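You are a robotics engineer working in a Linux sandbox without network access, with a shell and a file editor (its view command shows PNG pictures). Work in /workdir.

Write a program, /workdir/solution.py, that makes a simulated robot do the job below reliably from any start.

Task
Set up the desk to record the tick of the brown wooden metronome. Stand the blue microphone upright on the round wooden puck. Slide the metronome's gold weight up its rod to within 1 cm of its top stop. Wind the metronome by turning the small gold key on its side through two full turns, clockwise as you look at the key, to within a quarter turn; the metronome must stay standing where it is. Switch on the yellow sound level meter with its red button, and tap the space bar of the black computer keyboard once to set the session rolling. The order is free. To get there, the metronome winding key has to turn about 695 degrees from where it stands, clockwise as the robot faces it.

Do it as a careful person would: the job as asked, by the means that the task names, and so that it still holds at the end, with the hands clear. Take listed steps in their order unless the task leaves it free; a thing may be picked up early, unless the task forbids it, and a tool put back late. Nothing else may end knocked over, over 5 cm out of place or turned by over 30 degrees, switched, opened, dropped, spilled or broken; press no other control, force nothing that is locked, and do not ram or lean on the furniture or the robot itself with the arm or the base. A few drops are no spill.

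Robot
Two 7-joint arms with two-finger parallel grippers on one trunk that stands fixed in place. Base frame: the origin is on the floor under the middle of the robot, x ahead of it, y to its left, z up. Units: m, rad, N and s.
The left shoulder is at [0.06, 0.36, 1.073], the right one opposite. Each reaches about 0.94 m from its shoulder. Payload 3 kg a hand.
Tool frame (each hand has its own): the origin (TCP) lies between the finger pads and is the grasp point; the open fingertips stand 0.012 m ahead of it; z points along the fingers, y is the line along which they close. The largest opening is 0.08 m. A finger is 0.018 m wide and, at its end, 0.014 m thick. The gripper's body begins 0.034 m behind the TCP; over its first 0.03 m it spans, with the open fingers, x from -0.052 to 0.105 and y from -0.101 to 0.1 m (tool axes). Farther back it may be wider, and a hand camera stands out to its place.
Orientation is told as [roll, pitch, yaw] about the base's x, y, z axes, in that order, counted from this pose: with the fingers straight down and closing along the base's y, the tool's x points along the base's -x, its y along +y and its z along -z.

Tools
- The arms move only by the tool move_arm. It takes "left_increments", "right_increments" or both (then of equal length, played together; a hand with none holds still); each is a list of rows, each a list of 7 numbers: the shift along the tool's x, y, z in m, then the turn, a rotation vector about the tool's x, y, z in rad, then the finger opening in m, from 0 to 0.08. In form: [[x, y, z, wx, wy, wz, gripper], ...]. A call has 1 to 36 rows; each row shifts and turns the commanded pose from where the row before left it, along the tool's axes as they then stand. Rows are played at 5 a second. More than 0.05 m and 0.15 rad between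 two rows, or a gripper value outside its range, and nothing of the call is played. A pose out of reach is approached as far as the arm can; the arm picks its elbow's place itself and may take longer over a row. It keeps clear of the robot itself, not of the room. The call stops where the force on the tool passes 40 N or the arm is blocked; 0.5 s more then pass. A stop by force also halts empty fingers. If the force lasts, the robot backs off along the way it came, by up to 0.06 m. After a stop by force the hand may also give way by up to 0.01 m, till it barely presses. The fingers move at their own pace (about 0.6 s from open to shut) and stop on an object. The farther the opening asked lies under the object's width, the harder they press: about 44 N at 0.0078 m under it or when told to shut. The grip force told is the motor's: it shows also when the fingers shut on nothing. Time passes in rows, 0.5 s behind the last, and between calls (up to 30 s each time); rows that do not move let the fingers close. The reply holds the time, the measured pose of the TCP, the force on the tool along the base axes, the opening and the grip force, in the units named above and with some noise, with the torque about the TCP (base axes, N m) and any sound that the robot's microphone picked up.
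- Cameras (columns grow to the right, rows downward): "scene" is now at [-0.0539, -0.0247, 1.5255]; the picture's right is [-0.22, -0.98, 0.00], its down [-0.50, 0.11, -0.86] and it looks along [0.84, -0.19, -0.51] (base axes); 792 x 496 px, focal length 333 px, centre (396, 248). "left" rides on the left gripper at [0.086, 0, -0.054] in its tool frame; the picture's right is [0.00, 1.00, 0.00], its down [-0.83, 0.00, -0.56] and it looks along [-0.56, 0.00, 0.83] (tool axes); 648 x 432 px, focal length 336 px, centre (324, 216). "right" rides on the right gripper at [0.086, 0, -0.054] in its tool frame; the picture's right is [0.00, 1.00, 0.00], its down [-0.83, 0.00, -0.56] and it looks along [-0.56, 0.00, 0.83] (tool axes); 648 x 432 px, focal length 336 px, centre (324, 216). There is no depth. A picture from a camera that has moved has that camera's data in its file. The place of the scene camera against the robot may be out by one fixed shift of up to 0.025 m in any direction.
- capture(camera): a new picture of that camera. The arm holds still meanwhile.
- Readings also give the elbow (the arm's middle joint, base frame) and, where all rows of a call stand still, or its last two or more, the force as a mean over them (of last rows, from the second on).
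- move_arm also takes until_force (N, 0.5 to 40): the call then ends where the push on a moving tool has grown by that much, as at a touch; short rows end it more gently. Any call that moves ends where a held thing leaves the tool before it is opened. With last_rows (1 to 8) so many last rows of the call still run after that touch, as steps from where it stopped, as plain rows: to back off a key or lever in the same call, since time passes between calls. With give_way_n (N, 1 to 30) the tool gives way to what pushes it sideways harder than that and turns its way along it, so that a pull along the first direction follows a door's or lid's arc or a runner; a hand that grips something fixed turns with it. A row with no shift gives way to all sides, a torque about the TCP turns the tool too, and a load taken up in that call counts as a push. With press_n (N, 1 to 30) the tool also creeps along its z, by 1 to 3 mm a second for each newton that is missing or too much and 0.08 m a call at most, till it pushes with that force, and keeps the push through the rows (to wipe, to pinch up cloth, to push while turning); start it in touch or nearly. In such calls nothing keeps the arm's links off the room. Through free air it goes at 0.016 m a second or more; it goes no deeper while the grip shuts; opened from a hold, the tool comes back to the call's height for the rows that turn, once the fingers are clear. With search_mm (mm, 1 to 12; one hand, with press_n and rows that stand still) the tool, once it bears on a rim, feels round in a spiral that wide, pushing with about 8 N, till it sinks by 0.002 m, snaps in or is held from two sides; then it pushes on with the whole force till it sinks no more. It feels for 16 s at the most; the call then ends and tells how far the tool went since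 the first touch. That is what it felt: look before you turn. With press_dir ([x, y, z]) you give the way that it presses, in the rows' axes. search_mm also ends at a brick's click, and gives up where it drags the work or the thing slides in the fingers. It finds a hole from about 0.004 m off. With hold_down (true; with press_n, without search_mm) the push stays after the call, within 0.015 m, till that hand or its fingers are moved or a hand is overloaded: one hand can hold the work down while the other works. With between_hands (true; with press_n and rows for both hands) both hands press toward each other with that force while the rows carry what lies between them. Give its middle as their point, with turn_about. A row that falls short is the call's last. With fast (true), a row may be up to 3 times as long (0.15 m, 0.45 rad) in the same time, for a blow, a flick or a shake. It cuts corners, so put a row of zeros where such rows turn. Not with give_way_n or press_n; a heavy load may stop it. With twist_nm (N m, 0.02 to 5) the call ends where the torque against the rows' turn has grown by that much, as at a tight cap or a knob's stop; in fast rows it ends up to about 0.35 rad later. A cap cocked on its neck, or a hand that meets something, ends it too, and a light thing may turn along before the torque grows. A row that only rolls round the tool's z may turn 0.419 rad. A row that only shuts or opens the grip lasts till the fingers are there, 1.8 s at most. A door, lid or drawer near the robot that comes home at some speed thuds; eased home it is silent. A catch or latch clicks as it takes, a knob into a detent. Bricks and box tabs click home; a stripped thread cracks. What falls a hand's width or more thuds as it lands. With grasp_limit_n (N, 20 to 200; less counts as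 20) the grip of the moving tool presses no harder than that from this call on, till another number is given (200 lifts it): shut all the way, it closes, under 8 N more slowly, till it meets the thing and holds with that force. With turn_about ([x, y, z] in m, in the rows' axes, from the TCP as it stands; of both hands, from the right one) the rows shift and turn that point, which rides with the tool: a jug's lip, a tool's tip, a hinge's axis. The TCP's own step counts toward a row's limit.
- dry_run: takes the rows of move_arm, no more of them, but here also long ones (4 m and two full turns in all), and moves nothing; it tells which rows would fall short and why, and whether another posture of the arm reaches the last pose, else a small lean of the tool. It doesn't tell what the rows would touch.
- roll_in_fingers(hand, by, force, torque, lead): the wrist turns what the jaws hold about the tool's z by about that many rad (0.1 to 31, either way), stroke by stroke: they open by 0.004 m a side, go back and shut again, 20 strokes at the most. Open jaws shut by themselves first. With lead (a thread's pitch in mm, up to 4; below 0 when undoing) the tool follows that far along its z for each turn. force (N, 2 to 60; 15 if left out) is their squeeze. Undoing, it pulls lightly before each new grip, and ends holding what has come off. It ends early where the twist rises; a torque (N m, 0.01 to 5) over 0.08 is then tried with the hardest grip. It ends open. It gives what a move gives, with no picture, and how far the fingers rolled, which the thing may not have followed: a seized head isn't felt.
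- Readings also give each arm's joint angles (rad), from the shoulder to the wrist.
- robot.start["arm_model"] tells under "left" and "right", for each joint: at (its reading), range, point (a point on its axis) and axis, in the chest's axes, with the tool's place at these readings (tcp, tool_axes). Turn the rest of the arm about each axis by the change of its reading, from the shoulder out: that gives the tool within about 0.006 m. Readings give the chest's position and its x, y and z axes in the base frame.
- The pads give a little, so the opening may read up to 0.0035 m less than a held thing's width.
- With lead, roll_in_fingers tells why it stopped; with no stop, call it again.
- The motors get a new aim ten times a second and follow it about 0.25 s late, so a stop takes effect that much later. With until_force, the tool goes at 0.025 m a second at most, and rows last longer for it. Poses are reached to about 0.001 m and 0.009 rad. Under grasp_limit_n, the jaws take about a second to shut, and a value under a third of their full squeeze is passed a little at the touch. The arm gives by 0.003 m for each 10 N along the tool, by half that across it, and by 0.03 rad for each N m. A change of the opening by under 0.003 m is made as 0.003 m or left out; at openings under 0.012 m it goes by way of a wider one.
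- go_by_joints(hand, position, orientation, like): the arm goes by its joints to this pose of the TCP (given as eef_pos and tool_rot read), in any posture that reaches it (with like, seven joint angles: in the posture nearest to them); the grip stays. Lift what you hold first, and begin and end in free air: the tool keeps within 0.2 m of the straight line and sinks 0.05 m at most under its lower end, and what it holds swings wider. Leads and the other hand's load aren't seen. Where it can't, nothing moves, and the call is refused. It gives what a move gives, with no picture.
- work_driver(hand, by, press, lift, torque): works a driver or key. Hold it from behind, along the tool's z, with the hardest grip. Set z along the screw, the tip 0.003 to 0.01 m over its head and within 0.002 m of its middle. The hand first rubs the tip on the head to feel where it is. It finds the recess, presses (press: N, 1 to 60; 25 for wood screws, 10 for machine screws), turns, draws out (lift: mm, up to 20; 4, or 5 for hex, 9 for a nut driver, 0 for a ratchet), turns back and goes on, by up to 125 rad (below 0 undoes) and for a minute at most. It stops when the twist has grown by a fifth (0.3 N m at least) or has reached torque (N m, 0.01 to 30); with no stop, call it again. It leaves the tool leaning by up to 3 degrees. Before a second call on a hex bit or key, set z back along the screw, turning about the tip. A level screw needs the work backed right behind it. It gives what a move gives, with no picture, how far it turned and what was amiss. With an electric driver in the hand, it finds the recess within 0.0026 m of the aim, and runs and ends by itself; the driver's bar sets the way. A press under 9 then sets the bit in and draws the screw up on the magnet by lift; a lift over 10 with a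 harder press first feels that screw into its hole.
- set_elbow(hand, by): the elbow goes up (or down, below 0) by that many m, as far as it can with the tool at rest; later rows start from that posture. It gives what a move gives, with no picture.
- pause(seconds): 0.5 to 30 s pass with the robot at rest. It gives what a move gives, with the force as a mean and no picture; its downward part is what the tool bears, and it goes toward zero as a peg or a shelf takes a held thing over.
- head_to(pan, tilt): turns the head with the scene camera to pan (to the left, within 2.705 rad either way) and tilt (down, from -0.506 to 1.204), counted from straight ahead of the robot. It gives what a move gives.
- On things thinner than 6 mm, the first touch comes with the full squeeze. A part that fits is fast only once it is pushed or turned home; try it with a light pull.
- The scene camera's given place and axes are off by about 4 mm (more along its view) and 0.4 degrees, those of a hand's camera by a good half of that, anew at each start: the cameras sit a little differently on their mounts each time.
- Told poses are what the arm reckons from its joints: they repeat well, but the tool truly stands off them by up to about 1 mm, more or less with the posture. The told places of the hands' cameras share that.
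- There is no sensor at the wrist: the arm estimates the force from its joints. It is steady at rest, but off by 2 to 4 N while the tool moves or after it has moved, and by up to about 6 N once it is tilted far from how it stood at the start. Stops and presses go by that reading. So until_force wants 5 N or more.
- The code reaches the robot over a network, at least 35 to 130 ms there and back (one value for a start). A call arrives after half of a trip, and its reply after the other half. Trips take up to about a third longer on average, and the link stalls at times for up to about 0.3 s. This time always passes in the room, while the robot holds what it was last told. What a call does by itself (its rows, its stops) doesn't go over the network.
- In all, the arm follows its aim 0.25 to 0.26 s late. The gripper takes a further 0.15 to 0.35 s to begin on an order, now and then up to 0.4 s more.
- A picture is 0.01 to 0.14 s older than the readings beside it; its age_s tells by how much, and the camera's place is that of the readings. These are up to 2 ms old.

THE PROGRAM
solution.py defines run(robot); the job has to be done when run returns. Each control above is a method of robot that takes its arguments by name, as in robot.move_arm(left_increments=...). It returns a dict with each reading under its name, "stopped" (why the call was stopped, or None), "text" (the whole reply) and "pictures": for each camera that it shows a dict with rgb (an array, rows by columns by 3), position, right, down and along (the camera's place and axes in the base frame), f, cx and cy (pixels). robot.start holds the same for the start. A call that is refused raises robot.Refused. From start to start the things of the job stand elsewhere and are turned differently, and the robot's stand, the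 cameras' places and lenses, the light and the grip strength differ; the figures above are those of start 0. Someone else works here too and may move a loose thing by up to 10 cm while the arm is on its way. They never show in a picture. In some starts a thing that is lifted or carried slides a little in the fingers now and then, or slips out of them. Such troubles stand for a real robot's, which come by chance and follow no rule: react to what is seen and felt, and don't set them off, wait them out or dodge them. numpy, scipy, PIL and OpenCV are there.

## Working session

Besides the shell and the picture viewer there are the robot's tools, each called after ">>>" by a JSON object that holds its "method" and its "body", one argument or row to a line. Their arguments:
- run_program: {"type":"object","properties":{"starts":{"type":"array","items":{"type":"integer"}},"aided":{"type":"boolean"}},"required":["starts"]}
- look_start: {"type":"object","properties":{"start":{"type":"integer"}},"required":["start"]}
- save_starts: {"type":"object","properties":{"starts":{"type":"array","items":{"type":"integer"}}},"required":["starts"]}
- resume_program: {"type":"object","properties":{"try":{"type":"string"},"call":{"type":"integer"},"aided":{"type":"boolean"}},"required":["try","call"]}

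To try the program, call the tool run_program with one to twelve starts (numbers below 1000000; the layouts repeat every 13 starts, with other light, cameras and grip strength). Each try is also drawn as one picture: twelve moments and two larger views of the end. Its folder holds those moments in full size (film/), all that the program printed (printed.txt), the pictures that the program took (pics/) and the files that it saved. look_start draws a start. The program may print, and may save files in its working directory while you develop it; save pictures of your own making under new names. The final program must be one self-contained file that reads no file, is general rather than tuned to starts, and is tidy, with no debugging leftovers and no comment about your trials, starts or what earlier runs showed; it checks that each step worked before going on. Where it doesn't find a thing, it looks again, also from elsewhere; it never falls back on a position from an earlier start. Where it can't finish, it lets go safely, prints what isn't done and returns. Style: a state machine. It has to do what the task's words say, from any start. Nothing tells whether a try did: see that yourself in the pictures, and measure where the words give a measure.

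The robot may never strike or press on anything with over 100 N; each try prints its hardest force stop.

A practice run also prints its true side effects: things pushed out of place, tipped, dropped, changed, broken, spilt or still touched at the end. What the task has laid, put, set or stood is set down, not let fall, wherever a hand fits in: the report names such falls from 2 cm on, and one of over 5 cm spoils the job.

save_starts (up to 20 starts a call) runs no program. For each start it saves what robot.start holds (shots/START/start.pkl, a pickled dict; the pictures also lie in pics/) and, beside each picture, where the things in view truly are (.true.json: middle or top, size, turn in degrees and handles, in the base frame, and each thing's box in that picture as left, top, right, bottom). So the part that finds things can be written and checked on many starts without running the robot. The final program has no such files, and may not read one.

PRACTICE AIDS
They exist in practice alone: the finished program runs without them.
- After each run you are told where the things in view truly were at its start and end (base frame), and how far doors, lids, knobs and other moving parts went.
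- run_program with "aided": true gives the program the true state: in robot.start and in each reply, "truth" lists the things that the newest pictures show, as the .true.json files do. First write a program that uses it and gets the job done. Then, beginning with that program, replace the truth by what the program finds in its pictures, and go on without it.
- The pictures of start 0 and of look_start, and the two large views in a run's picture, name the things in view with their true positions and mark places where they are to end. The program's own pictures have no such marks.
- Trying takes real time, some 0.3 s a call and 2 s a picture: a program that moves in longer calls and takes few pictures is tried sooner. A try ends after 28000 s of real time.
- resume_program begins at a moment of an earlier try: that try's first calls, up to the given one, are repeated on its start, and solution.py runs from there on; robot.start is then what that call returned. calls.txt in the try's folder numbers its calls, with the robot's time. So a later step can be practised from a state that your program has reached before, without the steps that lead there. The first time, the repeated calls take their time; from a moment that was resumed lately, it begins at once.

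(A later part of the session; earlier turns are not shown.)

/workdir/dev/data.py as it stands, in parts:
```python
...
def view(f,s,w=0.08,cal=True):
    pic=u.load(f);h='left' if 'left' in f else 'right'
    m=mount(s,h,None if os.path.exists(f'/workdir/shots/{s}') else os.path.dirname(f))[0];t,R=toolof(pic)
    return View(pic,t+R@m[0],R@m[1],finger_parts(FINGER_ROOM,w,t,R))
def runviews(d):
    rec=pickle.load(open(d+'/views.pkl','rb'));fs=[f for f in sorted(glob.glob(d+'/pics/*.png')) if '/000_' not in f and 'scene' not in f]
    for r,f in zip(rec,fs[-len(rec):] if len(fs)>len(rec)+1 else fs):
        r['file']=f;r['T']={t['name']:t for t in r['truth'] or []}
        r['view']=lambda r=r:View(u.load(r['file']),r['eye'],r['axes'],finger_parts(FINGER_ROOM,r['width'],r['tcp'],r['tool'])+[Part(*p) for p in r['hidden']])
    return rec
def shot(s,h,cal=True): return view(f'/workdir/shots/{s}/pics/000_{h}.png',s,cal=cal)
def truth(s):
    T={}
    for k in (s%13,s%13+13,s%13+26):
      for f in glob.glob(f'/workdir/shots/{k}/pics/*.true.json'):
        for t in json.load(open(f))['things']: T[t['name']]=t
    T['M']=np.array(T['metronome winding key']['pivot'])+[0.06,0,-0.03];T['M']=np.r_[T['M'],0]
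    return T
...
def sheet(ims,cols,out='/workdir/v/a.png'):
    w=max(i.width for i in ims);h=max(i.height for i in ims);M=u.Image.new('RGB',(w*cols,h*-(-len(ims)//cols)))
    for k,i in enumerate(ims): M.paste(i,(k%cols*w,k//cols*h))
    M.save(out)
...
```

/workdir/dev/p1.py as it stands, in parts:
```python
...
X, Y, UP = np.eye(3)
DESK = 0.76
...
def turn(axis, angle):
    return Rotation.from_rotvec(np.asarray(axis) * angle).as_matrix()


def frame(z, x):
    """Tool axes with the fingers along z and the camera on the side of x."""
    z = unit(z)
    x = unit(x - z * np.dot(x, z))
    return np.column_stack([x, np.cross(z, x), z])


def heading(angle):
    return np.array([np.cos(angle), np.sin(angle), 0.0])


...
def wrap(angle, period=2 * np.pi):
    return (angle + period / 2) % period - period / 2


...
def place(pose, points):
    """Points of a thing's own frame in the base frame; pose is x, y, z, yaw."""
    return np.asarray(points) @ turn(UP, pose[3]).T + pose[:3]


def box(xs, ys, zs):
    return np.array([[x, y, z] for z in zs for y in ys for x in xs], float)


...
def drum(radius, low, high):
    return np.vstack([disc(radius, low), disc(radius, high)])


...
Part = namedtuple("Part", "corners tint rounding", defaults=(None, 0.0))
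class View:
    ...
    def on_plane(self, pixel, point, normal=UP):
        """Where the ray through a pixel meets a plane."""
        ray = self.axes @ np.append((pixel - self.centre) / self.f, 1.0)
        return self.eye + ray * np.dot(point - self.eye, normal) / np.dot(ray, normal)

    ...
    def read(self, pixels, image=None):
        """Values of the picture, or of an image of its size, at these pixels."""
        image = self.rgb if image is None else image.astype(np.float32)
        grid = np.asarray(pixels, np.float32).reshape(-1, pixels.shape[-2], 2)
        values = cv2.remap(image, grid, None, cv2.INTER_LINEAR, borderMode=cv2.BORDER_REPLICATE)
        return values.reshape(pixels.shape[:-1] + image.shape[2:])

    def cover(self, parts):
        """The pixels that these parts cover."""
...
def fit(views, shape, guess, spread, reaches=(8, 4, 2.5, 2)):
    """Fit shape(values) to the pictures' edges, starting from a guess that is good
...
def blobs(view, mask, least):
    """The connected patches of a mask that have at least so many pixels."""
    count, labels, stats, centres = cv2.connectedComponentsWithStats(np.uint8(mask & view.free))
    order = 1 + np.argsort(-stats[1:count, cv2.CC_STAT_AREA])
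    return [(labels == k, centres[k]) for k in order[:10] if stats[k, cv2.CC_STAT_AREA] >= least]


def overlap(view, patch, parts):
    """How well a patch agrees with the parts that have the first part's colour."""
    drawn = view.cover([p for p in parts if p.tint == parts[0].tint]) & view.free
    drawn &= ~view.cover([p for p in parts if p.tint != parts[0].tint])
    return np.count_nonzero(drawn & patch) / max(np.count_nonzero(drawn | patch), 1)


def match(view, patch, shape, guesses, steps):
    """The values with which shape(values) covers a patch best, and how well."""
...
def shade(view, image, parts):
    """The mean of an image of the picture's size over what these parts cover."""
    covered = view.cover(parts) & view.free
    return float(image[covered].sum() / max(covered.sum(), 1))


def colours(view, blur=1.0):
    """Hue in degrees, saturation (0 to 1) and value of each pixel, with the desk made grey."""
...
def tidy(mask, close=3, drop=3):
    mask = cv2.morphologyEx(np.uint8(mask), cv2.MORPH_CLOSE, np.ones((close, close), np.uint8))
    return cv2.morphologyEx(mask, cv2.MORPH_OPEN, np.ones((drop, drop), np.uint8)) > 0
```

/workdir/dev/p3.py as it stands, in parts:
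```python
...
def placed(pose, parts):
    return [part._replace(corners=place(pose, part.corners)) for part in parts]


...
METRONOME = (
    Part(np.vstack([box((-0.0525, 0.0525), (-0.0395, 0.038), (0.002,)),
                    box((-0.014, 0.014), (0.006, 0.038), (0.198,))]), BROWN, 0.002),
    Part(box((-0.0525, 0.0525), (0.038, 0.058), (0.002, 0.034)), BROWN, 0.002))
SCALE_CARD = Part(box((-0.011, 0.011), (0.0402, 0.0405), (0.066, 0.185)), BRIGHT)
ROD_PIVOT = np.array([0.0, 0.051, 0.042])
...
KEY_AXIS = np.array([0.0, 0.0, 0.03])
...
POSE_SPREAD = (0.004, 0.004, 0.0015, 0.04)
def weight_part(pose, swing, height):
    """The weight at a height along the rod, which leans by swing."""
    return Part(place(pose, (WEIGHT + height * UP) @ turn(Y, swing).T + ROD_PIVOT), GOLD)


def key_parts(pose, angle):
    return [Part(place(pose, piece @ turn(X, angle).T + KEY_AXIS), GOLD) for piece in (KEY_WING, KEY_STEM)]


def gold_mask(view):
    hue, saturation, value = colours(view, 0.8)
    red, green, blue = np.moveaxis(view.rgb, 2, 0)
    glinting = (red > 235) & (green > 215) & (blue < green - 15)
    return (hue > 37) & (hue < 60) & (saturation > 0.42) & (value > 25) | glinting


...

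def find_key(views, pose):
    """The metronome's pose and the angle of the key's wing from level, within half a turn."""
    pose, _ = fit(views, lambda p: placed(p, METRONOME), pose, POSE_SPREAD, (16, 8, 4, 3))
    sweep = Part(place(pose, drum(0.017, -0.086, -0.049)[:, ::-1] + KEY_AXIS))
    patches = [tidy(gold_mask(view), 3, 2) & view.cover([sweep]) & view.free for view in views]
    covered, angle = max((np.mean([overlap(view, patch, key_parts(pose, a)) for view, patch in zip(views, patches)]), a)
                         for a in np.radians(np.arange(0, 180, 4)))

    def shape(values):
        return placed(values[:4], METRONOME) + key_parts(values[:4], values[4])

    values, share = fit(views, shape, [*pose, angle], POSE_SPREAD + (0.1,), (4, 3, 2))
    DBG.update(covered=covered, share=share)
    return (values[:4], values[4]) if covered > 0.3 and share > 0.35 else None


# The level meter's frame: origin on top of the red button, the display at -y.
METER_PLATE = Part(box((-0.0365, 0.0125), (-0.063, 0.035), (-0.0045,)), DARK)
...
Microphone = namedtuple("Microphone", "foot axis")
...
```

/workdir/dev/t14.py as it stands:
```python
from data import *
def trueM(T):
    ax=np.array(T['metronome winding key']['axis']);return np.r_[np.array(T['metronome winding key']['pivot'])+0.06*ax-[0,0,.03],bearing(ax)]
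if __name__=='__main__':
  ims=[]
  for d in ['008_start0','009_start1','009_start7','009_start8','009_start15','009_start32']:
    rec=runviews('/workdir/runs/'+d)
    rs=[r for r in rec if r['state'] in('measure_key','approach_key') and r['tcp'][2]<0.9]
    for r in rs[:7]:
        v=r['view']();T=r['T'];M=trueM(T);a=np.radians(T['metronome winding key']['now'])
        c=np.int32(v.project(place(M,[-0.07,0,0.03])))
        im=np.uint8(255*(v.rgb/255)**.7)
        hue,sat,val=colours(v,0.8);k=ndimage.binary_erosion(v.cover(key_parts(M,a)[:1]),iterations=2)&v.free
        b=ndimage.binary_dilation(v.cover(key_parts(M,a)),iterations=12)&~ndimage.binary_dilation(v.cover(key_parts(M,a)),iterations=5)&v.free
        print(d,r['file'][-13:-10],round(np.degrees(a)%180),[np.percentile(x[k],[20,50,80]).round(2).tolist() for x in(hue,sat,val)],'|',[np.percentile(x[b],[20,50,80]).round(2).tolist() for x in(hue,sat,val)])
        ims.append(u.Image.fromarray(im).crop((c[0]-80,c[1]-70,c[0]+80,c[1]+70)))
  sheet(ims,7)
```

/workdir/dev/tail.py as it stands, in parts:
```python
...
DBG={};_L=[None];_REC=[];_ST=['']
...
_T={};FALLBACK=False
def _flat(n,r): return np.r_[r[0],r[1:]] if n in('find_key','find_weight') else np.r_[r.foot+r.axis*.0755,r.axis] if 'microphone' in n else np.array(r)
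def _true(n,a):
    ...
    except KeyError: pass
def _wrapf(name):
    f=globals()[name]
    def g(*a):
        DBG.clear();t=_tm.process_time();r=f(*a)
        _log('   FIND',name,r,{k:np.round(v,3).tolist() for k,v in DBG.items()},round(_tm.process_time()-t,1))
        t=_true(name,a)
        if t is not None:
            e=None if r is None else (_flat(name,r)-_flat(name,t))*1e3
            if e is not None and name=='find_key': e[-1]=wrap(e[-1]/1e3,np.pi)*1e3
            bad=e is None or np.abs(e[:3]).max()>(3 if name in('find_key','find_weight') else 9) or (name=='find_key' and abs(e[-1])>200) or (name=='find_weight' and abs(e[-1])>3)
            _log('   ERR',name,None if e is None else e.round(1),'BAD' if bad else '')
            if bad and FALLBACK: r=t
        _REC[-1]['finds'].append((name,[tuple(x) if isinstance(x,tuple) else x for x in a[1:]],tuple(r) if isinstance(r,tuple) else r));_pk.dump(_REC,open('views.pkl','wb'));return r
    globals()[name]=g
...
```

View /workdir/v/a.png

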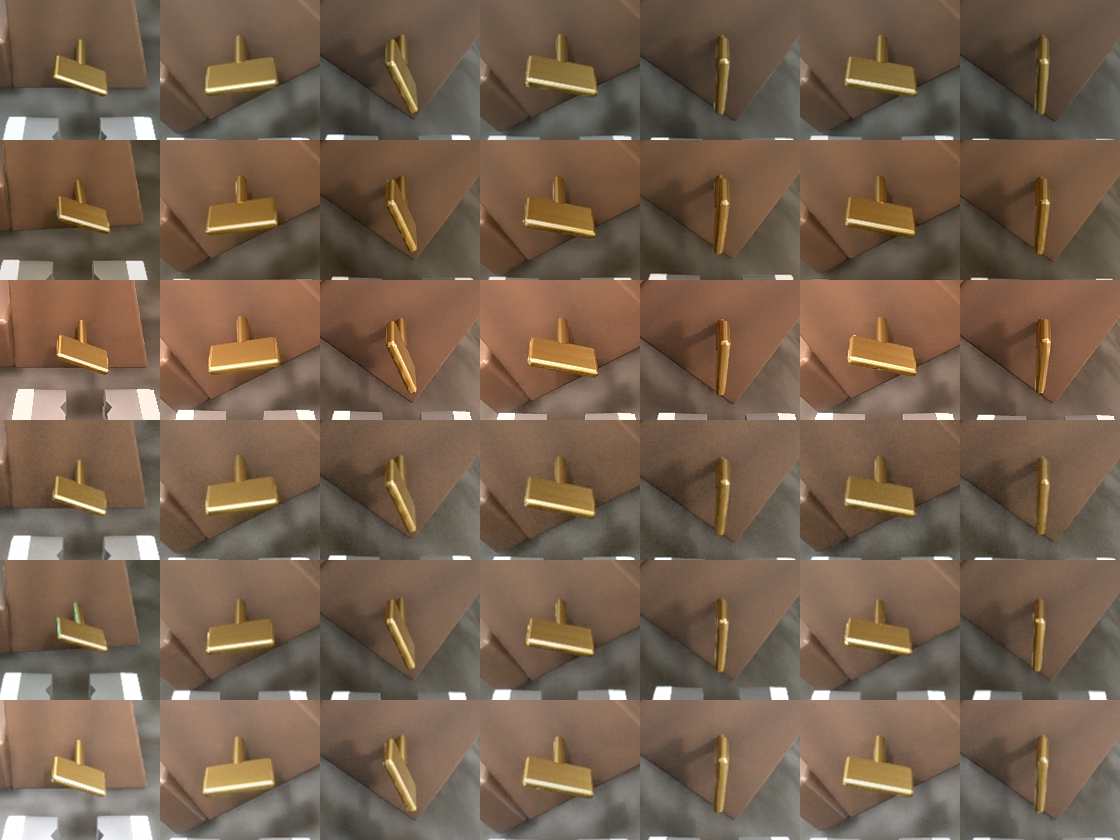

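```bash
cd /workdir/dev; python3 - <<'E'
s=open('p3.py').read()
old=s[s.index('def gold_mask'):s.index('# The level meter')]
new='''def gold_mask(view, wood):
    """What is clearly yellower than the pixels of the metronome's wood, or glints."""
    red, green, blue = np.moveaxis(cv2.GaussianBlur(view.rgb, (0, 0), 0.8), 2, 0)
    yellowness = (green + 5) / (blue + 5)
    glinting = (red > 235) & (green > 215) & (blue < green - 15)
    usual = np.median(yellowness[wood]) if wood.any() else np.inf
    return (yellowness > 1.2 * usual) & (red > green) | glinting


def find_metronome(view):
    hue, saturation, value = colours(view)
    reddish = (hue > -10) & (hue < 32) & (value > 18)
    brown = ndimage.binary_propagation(tidy(reddish & (saturation > 0.25), 3, 5),
                                       mask=tidy(reddish & (saturation > 0.12), 3, 5))

    def shape(values):
        return placed(np.insert(values, 2, DESK), METRONOME)

    best = (None, 0.0)
    for patch, centre in blobs(view, brown, 500):
        filled, gold = ndimage.binary_fill_holes(tidy(patch, 15, 1)), gold_mask(view, patch)
        middle = view.on_plane(centre, (DESK + 0.09) * UP)
        for yaw in np.arange(4) * np.pi / 2:
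            guesses = [(*(middle - 0.015 * heading(a + np.pi / 2))[:2], a) for a in yaw + np.array([-0.5, 0, 0.5])]
            values, covered = match(view, filled, shape, guesses, (0.01, 0.01, 0.2))
            if covered > 0.6:
                values, share = fit([view], shape, values, (0.008, 0.008, 0.15), (8, 5, 3, 2))
                pose = np.insert(values, 2, DESK)
                key = shade(view, gold, key_parts(pose, 0.0))
                if share > 0.4 and key > 0.1 and covered + share + key > best[1]:
                    best = (pose, covered + share + key)
                    DBG.update(covered=covered, share=share, key=key)
    return best[0]


def gold_within(view, pose, room):
    """The gold inside a room of the metronome's frame."""
    gold = gold_mask(view, view.cover(placed(pose, METRONOME)) & view.free)
    return gold & view.cover([Part(place(pose, room))]) & view.free


def find_weight(view, pose):
    """The metronome's pose, the rod's swing and the weight's height along the rod."""
    pose, _ = fit([view], lambda p: placed(p, METRONOME + (SCALE_CARD,)), pose, POSE_SPREAD, (12, 6, 3))
    gold = gold_within(view, pose, box((-0.03, 0.03), (0.05,), (0.08, 0.19)))
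    best = (None, 0.45)
    for patch, centre in blobs(view, tidy(gold, 5, 3), 60):
        offset = view.on_plane(centre, place(pose, ROD_PIVOT), turn(UP, pose[3]) @ Y) - place(pose, ROD_PIVOT)
        guess = (np.arctan2(offset @ heading(pose[3]), offset[2]), np.linalg.norm(offset))
        found = match(view, patch, lambda v: [weight_part(pose, *v)], [guess], (0.02, 0.002))
        best = max(best, found, key=lambda r: r[1])
    if best[0] is None:
        return None

    def shape(values):
        return placed(values[:4], METRONOME + (SCALE_CARD,)) + [weight_part(values[:4], *values[4:])]

    values, share = fit([view], shape, [*pose, *best[0]], POSE_SPREAD + (0.02, 0.002), (4, 3, 2))
    DBG.update(covered=best[1], share=share)
    return (values[:4], *values[4:]) if share > 0.35 else None


def find_key(views, pose):
    """The metronome's pose and the angle of the key's wing from level, within half a turn."""
    pose, _ = fit(views, lambda p: placed(p, METRONOME), pose, POSE_SPREAD, (16, 8, 4, 3))
    sweep = drum(0.017, -0.086, -0.049)[:, ::-1] + KEY_AXIS
    patches = [tidy(gold_within(view, pose, sweep), 3, 2) for view in views]

    def agreement(angle):
        return np.mean([overlap(view, patch, key_parts(pose, angle)) for view, patch in zip(views, patches)])

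    def shape(values):
        return placed(values[:4], METRONOME) + key_parts(values[:4], values[4])

    angle = max(np.radians(np.arange(0, 180, 4)), key=agreement)
    values, share = fit(views, shape, [*pose, angle], POSE_SPREAD + (0.1,), (4, 3, 2))
    pose, angle = values[:4], values[4]
    DBG.update(covered=agreement(angle), share=share)
    return (pose, angle) if agreement(angle) > 0.4 and share > 0.35 else None


'''
open('p3.py','w').write(s.replace(old,new))
E
cat > ev.py <<'E'
from data import *
import sys,time
src=open('tail.py').read();exec(src[src.index('def _flat'):src.index('def _wrapf')])
def cases(name,runs):
    for d in runs:
        rec=runviews(d);T={}
        for i,r in enumerate(rec):
            T.update(r['T'])
            for n,a,res in r['finds']:
                if n==name:
                    a=[Microphone(*x) if isinstance(x,tuple) and len(x)==2 else x for x in a]
                    v=r['view']()
                    if n=='find_key': v=[rec[i-1]['view'](),v] if r['state']=='measure_key' else [v]
                    yield d,r,dict(T),v,a,res
if __name__=='__main__':
    name=sys.argv[1];runs=sorted(x for p in sys.argv[2:] for x in glob.glob('/workdir/runs/'+p) if os.path.exists(x+'/views.pkl'))
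    for d,r,T,v,a,res in cases(name,runs):
        globals()['_T']=T;DBG.clear();t0=time.time();out=globals()[name](v,*a);t=_true(name,a)
        if t is None: t=res if not (isinstance(res,tuple) and 'micro' in name) else Microphone(*res)
        e=None if out is None or t is None else (_flat(name,out)-_flat(name,t))*1e3
        if e is not None and name=='find_key': e[-1]=np.degrees(wrap(e[-1]/1e3,np.pi))
        print(d[14:],r['file'][-13:-4],r['state'][:12],'None' if out is None else e if e is None else e.round(1),{k:np.round(x,2).tolist() for k,x in DBG.items()},round(time.time()-t0,1))
E
python3 ev.py find_metronome '00[89]*' & python3 ev.py find_weight '00[89]*' > /tmp/w.txt; wait; cat /tmp/w.txt; python3 ev.py find_key '00[89]*'
```

```text
008_start0 022_right approach_wei [-1.3  2.4  0.  -3.2] {'covered': 0.86, 'share': 0.92, 'key': 0.46} 0.2
008_start0 042_right approach_key [-1.8  2.8  0.  -7.2] {'covered': 0.86, 'share': 0.92, 'key': 0.47} 0.2
009_start1 022_right approach_wei [ -1.5   2.1   0.  -32.3] {'covered': 0.87, 'share': 0.63, 'key': 0.39} 0.3
009_start1 031_right approach_wei [ -1.5   2.1   0.  -40.1] {'covered': 0.86, 'share': 0.59, 'key': 0.4} 0.3
009_start1 040_right approach_wei [ -0.5   2.3   0.  -29. ] {'covered': 0.89, 'share': 0.66, 'key': 0.41} 0.3
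009_start1 049_right approach_key [ -1.7   1.2   0.  -64.2] {'covered': 0.88, 'share': 0.62, 'key': 0.41} 0.3
009_start1 056_right approach_key [ -0.4   1.8   0.  -20.4] {'covered': 0.87, 'share': 0.66, 'key': 0.38} 0.3
009_start15 022_right approach_wei [ -2.9   2.2   0.  -23.2] {'covered': 0.86, 'share': 0.68, 'key': 0.39} 0.3
009_start15 032_right approach_wei [ -1.8   2.2   0.  -10.3] {'covered': 0.85, 'share': 0.76, 'key': 0.41} 0.2
009_start15 041_right approach_wei [ -2.2   2.1   0.  -18. ] {'covered': 0.85, 'share': 0.69, 'key': 0.4} 0.3
009_start15 050_right approach_key [ -2.    1.9   0.  -16.2] {'covered': 0.85, 'share': 0.71, 'key': 0.42} 0.3
009_start24 022_right approach_wei [ 0.2  2.9  0.  -5.1] {'covered': 0.83, 'share': 0.93, 'key': 0.51} 0.2
009_start24 041_right approach_key [ 0.   2.9  0.  -8.3] {'covered': 0.83, 'share': 0.94, 'key': 0.51} 0.2
009_start32 022_right approach_wei [2.6 0.4 0.  2.9] {'covered': 0.76, 'share': 0.92, 'key': 0.5} 0.2
009_start32 042_right approach_key [   2.8   18.6    0.  3151.2] {'covered': 0.63, 'share': 0.46, 'key': 0.19} 0.2
009_start7 022_right approach_wei [  -0.5    0.3    0.  6249.6] {'covered': 0.76, 'share': 0.82, 'key': 0.51} 0.3
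009_start7 041_right approach_key [ -0.8   0.7   0.  -15.1] {'covered': 0.77, 'share': 0.8, 'key': 0.45} 0.3
009_start8 022_right approach_wei [-0.3  0.8  0.  -6.9] {'covered': 0.76, 'share': 0.84, 'key': 0.48} 0.5
009_start8 042_right approach_key [ 0.1  0.9  0.  -9. ] {'covered': 0.76, 'share': 0.91, 'key': 0.46} 0.5
008_start0 026_right approach_wei [ 0.1 -0.   0.1  2.3  4.2  0.5] {'covered': 0.81, 'share': 0.93} 0.1
008_start0 028_right approach_wei [ 0.1  0.3 -0.1  2.4  2.1  0.8] {'covered': 0.53, 'share': 0.93} 0.1
008_start0 036_right raise_weight [ -0.8  -0.2  -0.2 -20.1   2.    0.7] {'covered': 0.9, 'share': 0.9} 0.1
009_start24 026_right approach_wei [ 0.6  1.5  0.1 16.8 -3.4  0.6] {'covered': 0.79, 'share': 0.93} 0.1
009_start24 028_right approach_wei [ 0.1  1.2  0.   3.8 -1.8  1. ] {'covered': 0.85, 'share': 0.92} 0.1
009_start24 036_right raise_weight [ 0.4  1.2  0.3  9.9 -2.3  0.3] {'covered': 0.88, 'share': 0.86} 0.1
009_start32 026_right approach_wei [ 0.4  1.2  0.4 -4.7  1.   0.8] {'covered': 0.89, 'share': 0.92} 0.1
009_start32 028_right approach_wei [ 0.8  0.8  0.5  6.7 -2.6  1.1] {'covered': 0.88, 'share': 0.89} 0.1
009_start32 036_right raise_weight [ 0.7  1.3  0.1 -1.   4.2  2. ] {'covered': 0.88, 'share': 0.84} 0.1
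009_start7 026_right approach_wei [ 0.3  0.1 -0.1  7.2  4.3  0.4] {'covered': 0.86, 'share': 0.8} 0.1
009_start7 028_right approach_wei [ 0.1 -0.1  0.1 -0.3 -4.6  1.1] {'covered': 0.84, 'share': 0.89} 0.1
009_start7 036_right raise_weight [-0.2 -0.1  0.6 -3.4 -3.8  1. ] {'covered': 0.88, 'share': 0.78} 0.1
009_start8 026_right approach_wei [-0.1  0.9 -0.2 -2.5 -4.8  0.2] {'covered': 0.8, 'share': 0.92} 0.1
009_start8 028_right approach_wei None {} 0.0
009_start8 036_right raise_weight [ 0.5  1.   0.1 11.4 -3.8  0.3] {'covered': 0.87, 'share': 0.84} 0.1
008_start0 047_right approach_key [  1.4   0.7   0.2 -12.2  -9.7] {'covered': 0.73, 'share': 0.64} 0.1
008_start0 053_right measure_key [ 1.3  0.5  0.4 12.5 -0.3] {'covered': 0.83, 'share': 0.67} 0.2
008_start0 066_right measure_key [ 1.7  0.3 -0.1  3.  -6.6] {'covered': 0.69, 'share': 0.61} 0.1
008_start0 079_right measure_key [ 1.3  0.5  0.1  6.3 -5.9] {'covered': 0.69, 'share': 0.59} 0.1
008_start0 092_right measure_key [ 1.1  0.6  0.3  6.1 -6.3] {'covered': 0.72, 'share': 0.64} 0.1
008_start0 104_right measure_key [ 1.4  0.8  0.2 10.  -0.4] {'covered': 0.77, 'share': 0.65} 0.1
009_start1 062_right approach_key [  1.6   0.7  -0.1  -3.7 -14.6] {'covered': 0.64, 'share': 0.68} 0.1
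009_start1 068_right measure_key [ 2.1  0.7  0.2 13.3 -1.3] {'covered': 0.76, 'share': 0.64} 0.1
009_start1 081_right measure_key [ 1.6  1.3  0.3  8.7 -2.1] {'covered': 0.76, 'share': 0.66} 0.1
009_start1 094_right measure_key [ 1.3  1.2  0.5 15.5 -0.2] {'covered': 0.77, 'share': 0.64} 0.1
009_start1 106_right measure_key [ 1.4  1.3  0.4 16.1 -0.6] {'covered': 0.77, 'share': 0.63} 0.1
009_start1 118_right measure_key [ 1.5  1.7  0.5 20.4 -0.2] {'covered': 0.74, 'share': 0.67} 0.2
009_start15 055_right approach_key [  3.7   0.9  -2.1   2.7 -10.1] {'covered': 0.71, 'share': 0.77} 0.1
009_start15 061_right measure_key [ 1.6  1.2  0.4 13.4 -0.3] {'covered': 0.83, 'share': 0.59} 0.1
009_start15 074_right measure_key [ 1.   0.8  0.3  9.3 -0.7] {'covered': 0.81, 'share': 0.59} 0.1
009_start15 087_right measure_key [ 1.2  2.1  0.  16.2 -4.3] {'covered': 0.79, 'share': 0.58} 0.1
009_start15 100_right measure_key [ 0.9  1.4  0.2 10.6 -6. ] {'covered': 0.74, 'share': 0.62} 0.1
009_start15 112_right measure_key [ 1.4  1.8  0.1  8.7 -1.1] {'covered': 0.8, 'share': 0.59} 0.1
009_start24 046_right approach_key [ 1.5  1.8  0.6 -2.1 -9.9] {'covered': 0.73, 'share': 0.64} 0.1
009_start24 052_right measure_key [ 1.8  1.7  0.8 17.6 -0.8] {'covered': 0.8, 'share': 0.68} 0.1
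009_start24 065_right measure_key [ 1.8  2.   0.8 21.5 -0.3] {'covered': 0.8, 'share': 0.67} 0.1
009_start24 078_right measure_key [ 1.6  2.2  0.7 19.5 -0.7] {'covered': 0.81, 'share': 0.69} 0.1
009_start24 091_right measure_key [ 1.5  1.5  1.  16.8 -0.6] {'covered': 0.81, 'share': 0.63} 0.1
009_start24 103_right measure_key [ 2.3  1.7  0.9 21.2  0.3] {'covered': 0.81, 'share': 0.69} 0.1
009_start32 047_right approach_key [ 1.1  2.6 -0.5  3.4 -9.7] {'covered': 0.74, 'share': 0.66} 0.1
009_start32 053_right measure_key [ 1.5  2.2  0.6 23.9 -0.1] {'covered': 0.84, 'share': 0.71} 0.1
009_start32 066_right measure_key [ 1.1  2.6  0.7 28.  -0.1] {'covered': 0.75, 'share': 0.66} 0.1
009_start32 079_right measure_key [ 1.5  2.4  0.7 28.7 -2.1] {'covered': 0.81, 'share': 0.7} 0.1
009_start32 092_right measure_key [ 1.2  2.6  0.6 23.4 -1.5] {'covered': 0.82, 'share': 0.69} 0.1
009_start32 104_right measure_key [ 1.6  2.5  0.5 22.6 -0. ] {'covered': 0.84, 'share': 0.64} 0.1
009_start7 046_right approach_key [ 2.   0.3 -0.3 -6.3 -9.7] {'covered': 0.76, 'share': 0.64} 0.1
009_start7 052_right measure_key [ 2.   0.  -0.2 13.7 -0. ] {'covered': 0.82, 'share': 0.69} 0.1
009_start7 065_right measure_key [ 1.3 -0.1  0.  12.7  0.2] {'covered': 0.81, 'share': 0.67} 0.1
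009_start7 078_right measure_key [ 1.6  0.7  0.1 19.1 -0.2] {'covered': 0.81, 'share': 0.69} 0.1
009_start7 091_right measure_key [ 2.2  0.9 -0.1 17.4 -0.3] {'covered': 0.81, 'share': 0.66} 0.1
009_start7 103_right measure_key [ 2.4  0.3 -0.1 19.   0.1] {'covered': 0.82, 'share': 0.72} 0.1
009_start8 047_right approach_key [ 1.1  1.7  0.1 -5.5 -9.2] {'covered': 0.74, 'share': 0.63} 0.1
009_start8 053_right measure_key [ 1.9  1.3  0.2 20.7  0.6] {'covered': 0.8, 'share': 0.61} 0.1
009_start8 066_right measure_key [ 1.3  1.5  0.3 22.1 -0.5] {'covered': 0.82, 'share': 0.63} 0.1
009_start8 079_right measure_key [ 1.4  1.1  0.3 17.4 -0.5] {'covered': 0.79, 'share': 0.64} 0.1
009_start8 092_right measure_key [ 1.6  1.9  0.5 16.1 -0.2] {'covered': 0.81, 'share': 0.6} 0.1
009_start8 104_right measure_key [ 1.6  1.7  0.2 13.5  0.1] {'covered': 0.81, 'share': 0.65} 0.1
```

```bash
cd /workdir/dev; cat > t15.py <<'E'
from data import *
from t14 import trueM
ims=[]
for d,n in (('009_start32','042'),('009_start32','022')):
    r=[r for r in runviews('/workdir/runs/'+d) if r['file'].endswith(n+'_right.png')][0];v=r['view']()
    hue, saturation, value = colours(v)
    reddish = (hue > -10) & (hue < 32) & (value > 18)
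    brown = ndimage.binary_propagation(tidy(reddish & (saturation > 0.25), 3, 5),mask=tidy(reddish & (saturation > 0.12), 3, 5))
    im=np.uint8(v.rgb);im2=im.copy();im2[brown]=(255,0,0);ims+=[u.Image.fromarray(np.hstack([im[40:260,150:320],im2[40:260,150:320]])).resize((680,440))]
for d,n in (('009_start8','028'),('008_start0','028')):
    r=[r for r in runviews('/workdir/runs/'+d) if r['file'].endswith(n+'_right.png')][0];v=r['view']();M=trueM(r['T'])
    g=gold_within(v,M,box((-0.03, 0.03), (0.05,), (0.08, 0.19)));im=np.uint8(v.rgb);im2=im.copy();im2[g]=(0,255,0)
    ims+=[u.Image.fromarray(np.hstack([im[:,160:500],im2[:,160:500]]))]
sheet(ims,2)
E
python3 t15.py
```

```text
(no output)
```

View /workdir/v/a.png

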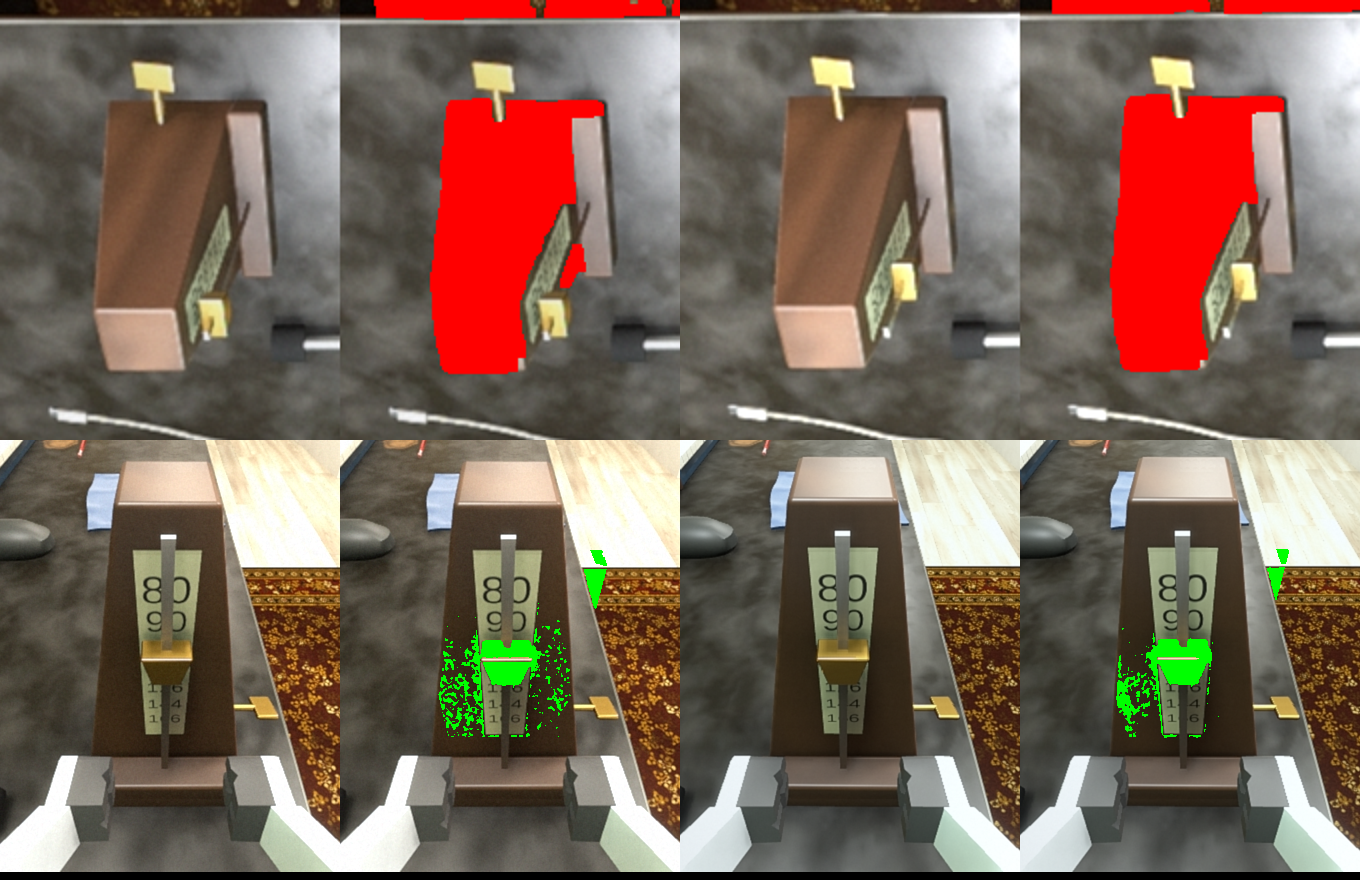

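```bash
cd /workdir/dev; python3 - <<'E'
s=open('p3.py').read()
s=s.replace("(green + 5) / (blue + 5)","(green + 18) / (blue + 18)").replace("yellowness > 1.2 * usual","yellowness > 1.22 * usual")
old=s[s.index('def find_metronome'):s.index('def gold_within')]
new='''def find_metronome(view):
    hue, saturation, value = colours(view)
    reddish = (hue > -10) & (hue < 32) & (value > 18)
    brown = ndimage.binary_propagation(tidy(reddish & (saturation > 0.25), 3, 5),
                                       mask=tidy(reddish & (saturation > 0.12), 3, 5))
    whole = (Part(np.vstack([part.corners for part in METRONOME])),)

    def shape(values, parts=METRONOME):
        return placed(np.insert(values, 2, DESK), parts)

    best = (None, 0.0)
    for patch, centre in blobs(view, brown, 500):
        filled, gold = convex(patch) & view.free, gold_mask(view, patch)
        middle = view.on_plane(centre, (DESK + 0.09) * UP)
        for yaw in np.arange(4) * np.pi / 2:
            guesses = [(*(middle - 0.015 * heading(a + np.pi / 2))[:2], a) for a in yaw + np.array([-0.5, 0, 0.5])]
            values, covered = match(view, filled, lambda v: shape(v, whole), guesses, (0.01, 0.01, 0.2))
            if covered > 0.65:
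                values, share = fit([view], shape, values, (0.008, 0.008, 0.15), (8, 5, 3, 2))
                pose = np.insert(values, 2, DESK)
                key = shade(view, gold, key_parts(pose, 0.0))
                if share > 0.45 and key > 0.2 and covered + share + key > best[1]:
                    best = (np.append(pose[:3], wrap(pose[3])), covered + share + key)
                    DBG.update(covered=covered, share=share, key=key)
    return best[0]


'''
open('p3.py','w').write(s.replace(old,new))
s=open('p1.py').read()
s=s.replace('''def overlap(view''','''def convex(patch):
    """A patch with its bays and holes filled."""
    hull = cv2.convexHull(np.int32(np.argwhere(patch)[:, ::-1]))
    return cv2.fillConvexPoly(np.zeros(patch.shape, np.uint8), hull, 1) > 0


def overlap(view''')
open('p1.py','w').write(s)
E
cat > t7.py <<'E'
from data import *
def err(p,t): return 'None' if p is None else ((p-t)*[1e3,1e3,1e3,57.3][:len(p)]).round(1)
for s in range(33):
    T=truth(s);v=shot(s,'right');DBG.clear()
    print(s,v.eye.round(2),err(find_metronome(v),T['M']),{k:round(x,2) for k,x in DBG.items()})
E
(python3 ev.py find_metronome '00[89]*'; python3 ev.py find_weight '00[89]*') > /tmp/w.txt & python3 t7.py; python3 ev.py find_key '00[89]*' | awk '{print $(NF-3)}' | sort | head -3;wait; cat /tmp/w.txt
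```

```text
0 [ 0.4  -0.34  1.13] [-2.3  1.1  0.   0.1] {'covered': np.float64(0.94), 'share': 0.77, 'key': 0.58}
1 [ 0.4  -0.28  1.17] [-0.5  3.1  0.   1.4] {'covered': np.float64(0.94), 'share': 0.79, 'key': 0.36}
2 [ 0.45 -0.32  1.17] [1.9 2.7 0.  0.5] {'covered': np.float64(0.92), 'share': 0.82, 'key': 0.58}
3 [ 0.37 -0.28  1.2 ] [-3.3 -1.5  0.   1.6] {'covered': np.float64(0.95), 'share': 0.77, 'key': 0.33}
4 [ 0.43 -0.34  1.21] [1.  0.8 0.  0.1] {'covered': np.float64(0.95), 'share': 0.77, 'key': 0.37}
5 [ 0.5  -0.38  1.17] [3.6 2.8 0.  0.4] {'covered': np.float64(0.93), 'share': 0.84, 'key': 0.43}
6 [ 0.45 -0.31  1.19] [0.5 3.4 0.  0.4] {'covered': np.float64(0.96), 'share': 0.78, 'key': 0.43}
7 [ 0.42 -0.3   1.21] [-0.6  0.3  0.  -0.1] {'covered': np.float64(0.96), 'share': 0.76, 'key': 0.46}
8 [ 0.37 -0.3   1.17] [-1.4  1.4  0.   0.1] {'covered': np.float64(0.96), 'share': 0.79, 'key': 0.56}
9 [ 0.35 -0.31  1.22] [2.  1.3 0.  0. ] {'covered': np.float64(0.9), 'share': 0.78, 'key': 0.58}
10 [ 0.45 -0.32  1.19] [ 1.8  1.1  0.  -0.3] {'covered': np.float64(0.96), 'share': 0.74, 'key': 0.57}
11 [ 0.5  -0.29  1.16] [ 1.6  1.6  0.  -0. ] {'covered': np.float64(0.95), 'share': 0.83, 'key': 0.46}
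12 [ 0.44 -0.4   1.12] [-0.8 -0.4  0.   0.5] {'covered': np.float64(0.94), 'share': 0.78, 'key': 0.54}
13 [ 0.48 -0.29  1.17] [-1.1  4.4  0.   0.2] {'covered': np.float64(0.96), 'share': 0.8, 'key': 0.4}
14 [ 0.39 -0.27  1.18] [2.4 0.5 0.  1.1] {'covered': np.float64(0.93), 'share': 0.82, 'key': 0.37}
15 [ 0.41 -0.3   1.17] [-3.4 -0.3  0.   2.2] {'covered': np.float64(0.95), 'share': 0.64, 'key': 0.33}
16 [ 0.4  -0.25  1.21] [ 0.8 -0.6  0.   0.3] {'covered': np.float64(0.95), 'share': 0.89, 'key': 0.57}
17 [ 0.48 -0.37  1.19] [0.3 2.6 0.  0.2] {'covered': np.float64(0.96), 'share': 0.77, 'key': 0.43}
18 [ 0.52 -0.32  1.21] None {}
19 [ 0.44 -0.3   1.18] [ 2.5 -0.5  0.   0.7] {'covered': np.float64(0.96), 'share': 0.76, 'key': 0.34}
20 [ 0.48 -0.27  1.22] [ 2.2  0.8  0.  -0.1] {'covered': np.float64(0.94), 'share': 0.9, 'key': 0.52}
21 [ 0.48 -0.28  1.2 ] [ 1.   4.1  0.  -0. ] {'covered': np.float64(0.91), 'share': 0.86, 'key': 0.56}
22 [ 0.42 -0.33  1.17] [-0.5  2.3  0.  -0. ] {'covered': np.float64(0.96), 'share': 0.78, 'key': 0.59}
23 [ 0.45 -0.36  1.22] [-0.8  0.6  0.   0.3] {'covered': np.float64(0.94), 'share': 0.81, 'key': 0.42}
24 [ 0.45 -0.29  1.2 ] [-0.1  2.1  0.   0.2] {'covered': np.float64(0.96), 'share': 0.7, 'key': 0.53}
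25 [ 0.49 -0.37  1.15] [-0.2 -0.6  0.   0.5] {'covered': np.float64(0.94), 'share': 0.75, 'key': 0.48}
26 [ 0.48 -0.31  1.23] [ 0.9  1.   0.  -0.1] {'covered': np.float64(0.96), 'share': 0.83, 'key': 0.44}
27 [ 0.38 -0.23  1.2 ] [-0.3 -2.   0.  -0.4] {'covered': np.float64(0.95), 'share': 0.7, 'key': 0.33}
28 [ 0.46 -0.26  1.22] [2.3 2.2 0.  0.7] {'covered': np.float64(0.96), 'share': 0.74, 'key': 0.43}
29 [ 0.47 -0.33  1.18] [1.1 0.7 0.  0.7] {'covered': np.float64(0.93), 'share': 0.82, 'key': 0.6}
30 [ 0.4  -0.31  1.14] [1.7 2.9 0.  0.3] {'covered': np.float64(0.96), 'share': 0.79, 'key': 0.48}
31 [ 0.48 -0.31  1.19] [ 0.   2.5  0.  -0. ] {'covered': np.float64(0.93), 'share': 0.83, 'key': 0.6}
32 [ 0.51 -0.3   1.18] [ 1.1 -0.2  0.   1.2] {'covered': np.float64(0.93), 'share': 0.82, 'key': 0.24}
0.6,
0.66,
0.69,
008_start0 022_right approach_wei [-1.3  2.5  0.  -2.1] {'covered': 0.93, 'share': 0.93, 'key': 0.43} 0.2
008_start0 042_right approach_key [-1.7  2.9  0.  -4.9] {'covered': 0.93, 'share': 0.92, 'key': 0.43} 0.2
009_start1 022_right approach_wei [ -1.4   2.2   0.  -27.9] {'covered': 0.92, 'share': 0.65, 'key': 0.35} 0.2
009_start1 031_right approach_wei [ -1.8   1.9   0.  -48.2] {'covered': 0.91, 'share': 0.6, 'key': 0.35} 0.2
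009_start1 040_right approach_wei [ -0.5   2.3   0.  -26.1] {'covered': 0.93, 'share': 0.67, 'key': 0.38} 0.2
009_start1 049_right approach_key [ -1.2   1.9   0.  -40.2] {'covered': 0.92, 'share': 0.61, 'key': 0.37} 0.2
009_start1 056_right approach_key [ -0.4   1.9   0.  -19.6] {'covered': 0.92, 'share': 0.66, 'key': 0.35} 0.2
009_start15 022_right approach_wei [ -2.9   2.2   0.  -24.3] {'covered': 0.89, 'share': 0.67, 'key': 0.36} 0.2
009_start15 032_right approach_wei [ -1.9   2.1   0.  -13.1] {'covered': 0.89, 'share': 0.75, 'key': 0.38} 0.3
009_start15 041_right approach_wei [ -2.8   1.5   0.  -41.9] {'covered': 0.89, 'share': 0.64, 'key': 0.38} 0.2
009_start15 050_right approach_key [ -1.9   2.    0.  -14.1] {'covered': 0.89, 'share': 0.73, 'key': 0.39} 0.3
009_start24 022_right approach_wei [0.4 3.  0.  3.1] {'covered': 0.95, 'share': 0.92, 'key': 0.45} 0.2
009_start24 041_right approach_key [0.3 3.  0.  0.3] {'covered': 0.95, 'share': 0.94, 'key': 0.49} 0.2
009_start32 022_right approach_wei [2.6 0.3 0.  1.1] {'covered': 0.85, 'share': 0.92, 'key': 0.49} 0.2
009_start32 042_right approach_key None {} 0.2
009_start7 022_right approach_wei [ -0.5   0.3   0.  -32.4] {'covered': 0.83, 'share': 0.83, 'key': 0.48} 0.3
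009_start7 041_right approach_key [ -0.9   0.7   0.  -15.9] {'covered': 0.84, 'share': 0.8, 'key': 0.43} 0.2
009_start8 022_right approach_wei [-0.3  0.8  0.  -7.8] {'covered': 0.85, 'share': 0.84, 'key': 0.46} 0.3
009_start8 042_right approach_key [ 0.1  1.   0.  -8.7] {'covered': 0.85, 'share': 0.9, 'key': 0.46} 0.3
008_start0 026_right approach_wei [ 0.1 -0.   0.1  2.3  4.   0.4] {'covered': 0.78, 'share': 0.93} 0.1
008_start0 028_right approach_wei [ 0.1  0.3 -0.1  2.2 -1.5  0.8] {'covered': 0.9, 'share': 0.93} 0.1
008_start0 036_right raise_weight [ -0.8  -0.2  -0.2 -20.    2.1   0.7] {'covered': 0.89, 'share': 0.9} 0.1
009_start24 026_right approach_wei [ 0.6  1.5  0.1 16.8 -3.4  0.6] {'covered': 0.77, 'share': 0.93} 0.1
009_start24 028_right approach_wei [ 0.1  1.2  0.   3.7 -2.1  1. ] {'covered': 0.92, 'share': 0.91} 0.1
009_start24 036_right raise_weight [ 0.4  1.2  0.3  9.8 -1.8  0.3] {'covered': 0.89, 'share': 0.86} 0.1
009_start32 026_right approach_wei [ 0.4  1.2  0.4 -4.7  2.2  0.8] {'covered': 0.89, 'share': 0.92} 0.1
009_start32 028_right approach_wei [0.8 0.8 0.5 6.9 1.1 1.1] {'covered': 0.9, 'share': 0.89} 0.1
009_start32 036_right raise_weight [ 0.7  1.3  0.1 -1.   1.6  0.1] {'covered': 0.87, 'share': 0.8} 0.1
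009_start7 026_right approach_wei [ 0.3  0.1 -0.1  7.1  5.4  0.5] {'covered': 0.89, 'share': 0.81} 0.1
009_start7 028_right approach_wei [ 0.1 -0.1  0.1 -0.3 -4.6  1.1] {'covered': 0.92, 'share': 0.89} 0.1
009_start7 036_right raise_weight [-0.2 -0.1  0.6 -3.4 -4.   1. ] {'covered': 0.89, 'share': 0.78} 0.1
009_start8 026_right approach_wei [-0.1  0.9 -0.2 -2.5 -5.   0.2] {'covered': 0.86, 'share': 0.92} 0.1
009_start8 028_right approach_wei [-0.3  1.  -0.1 -5.7 -5.3  1.1] {'covered': 0.79, 'share': 0.9} 0.1
009_start8 036_right raise_weight [ 0.5  1.   0.1 11.3 -3.8  0.4] {'covered': 0.87, 'share': 0.84} 0.1
```

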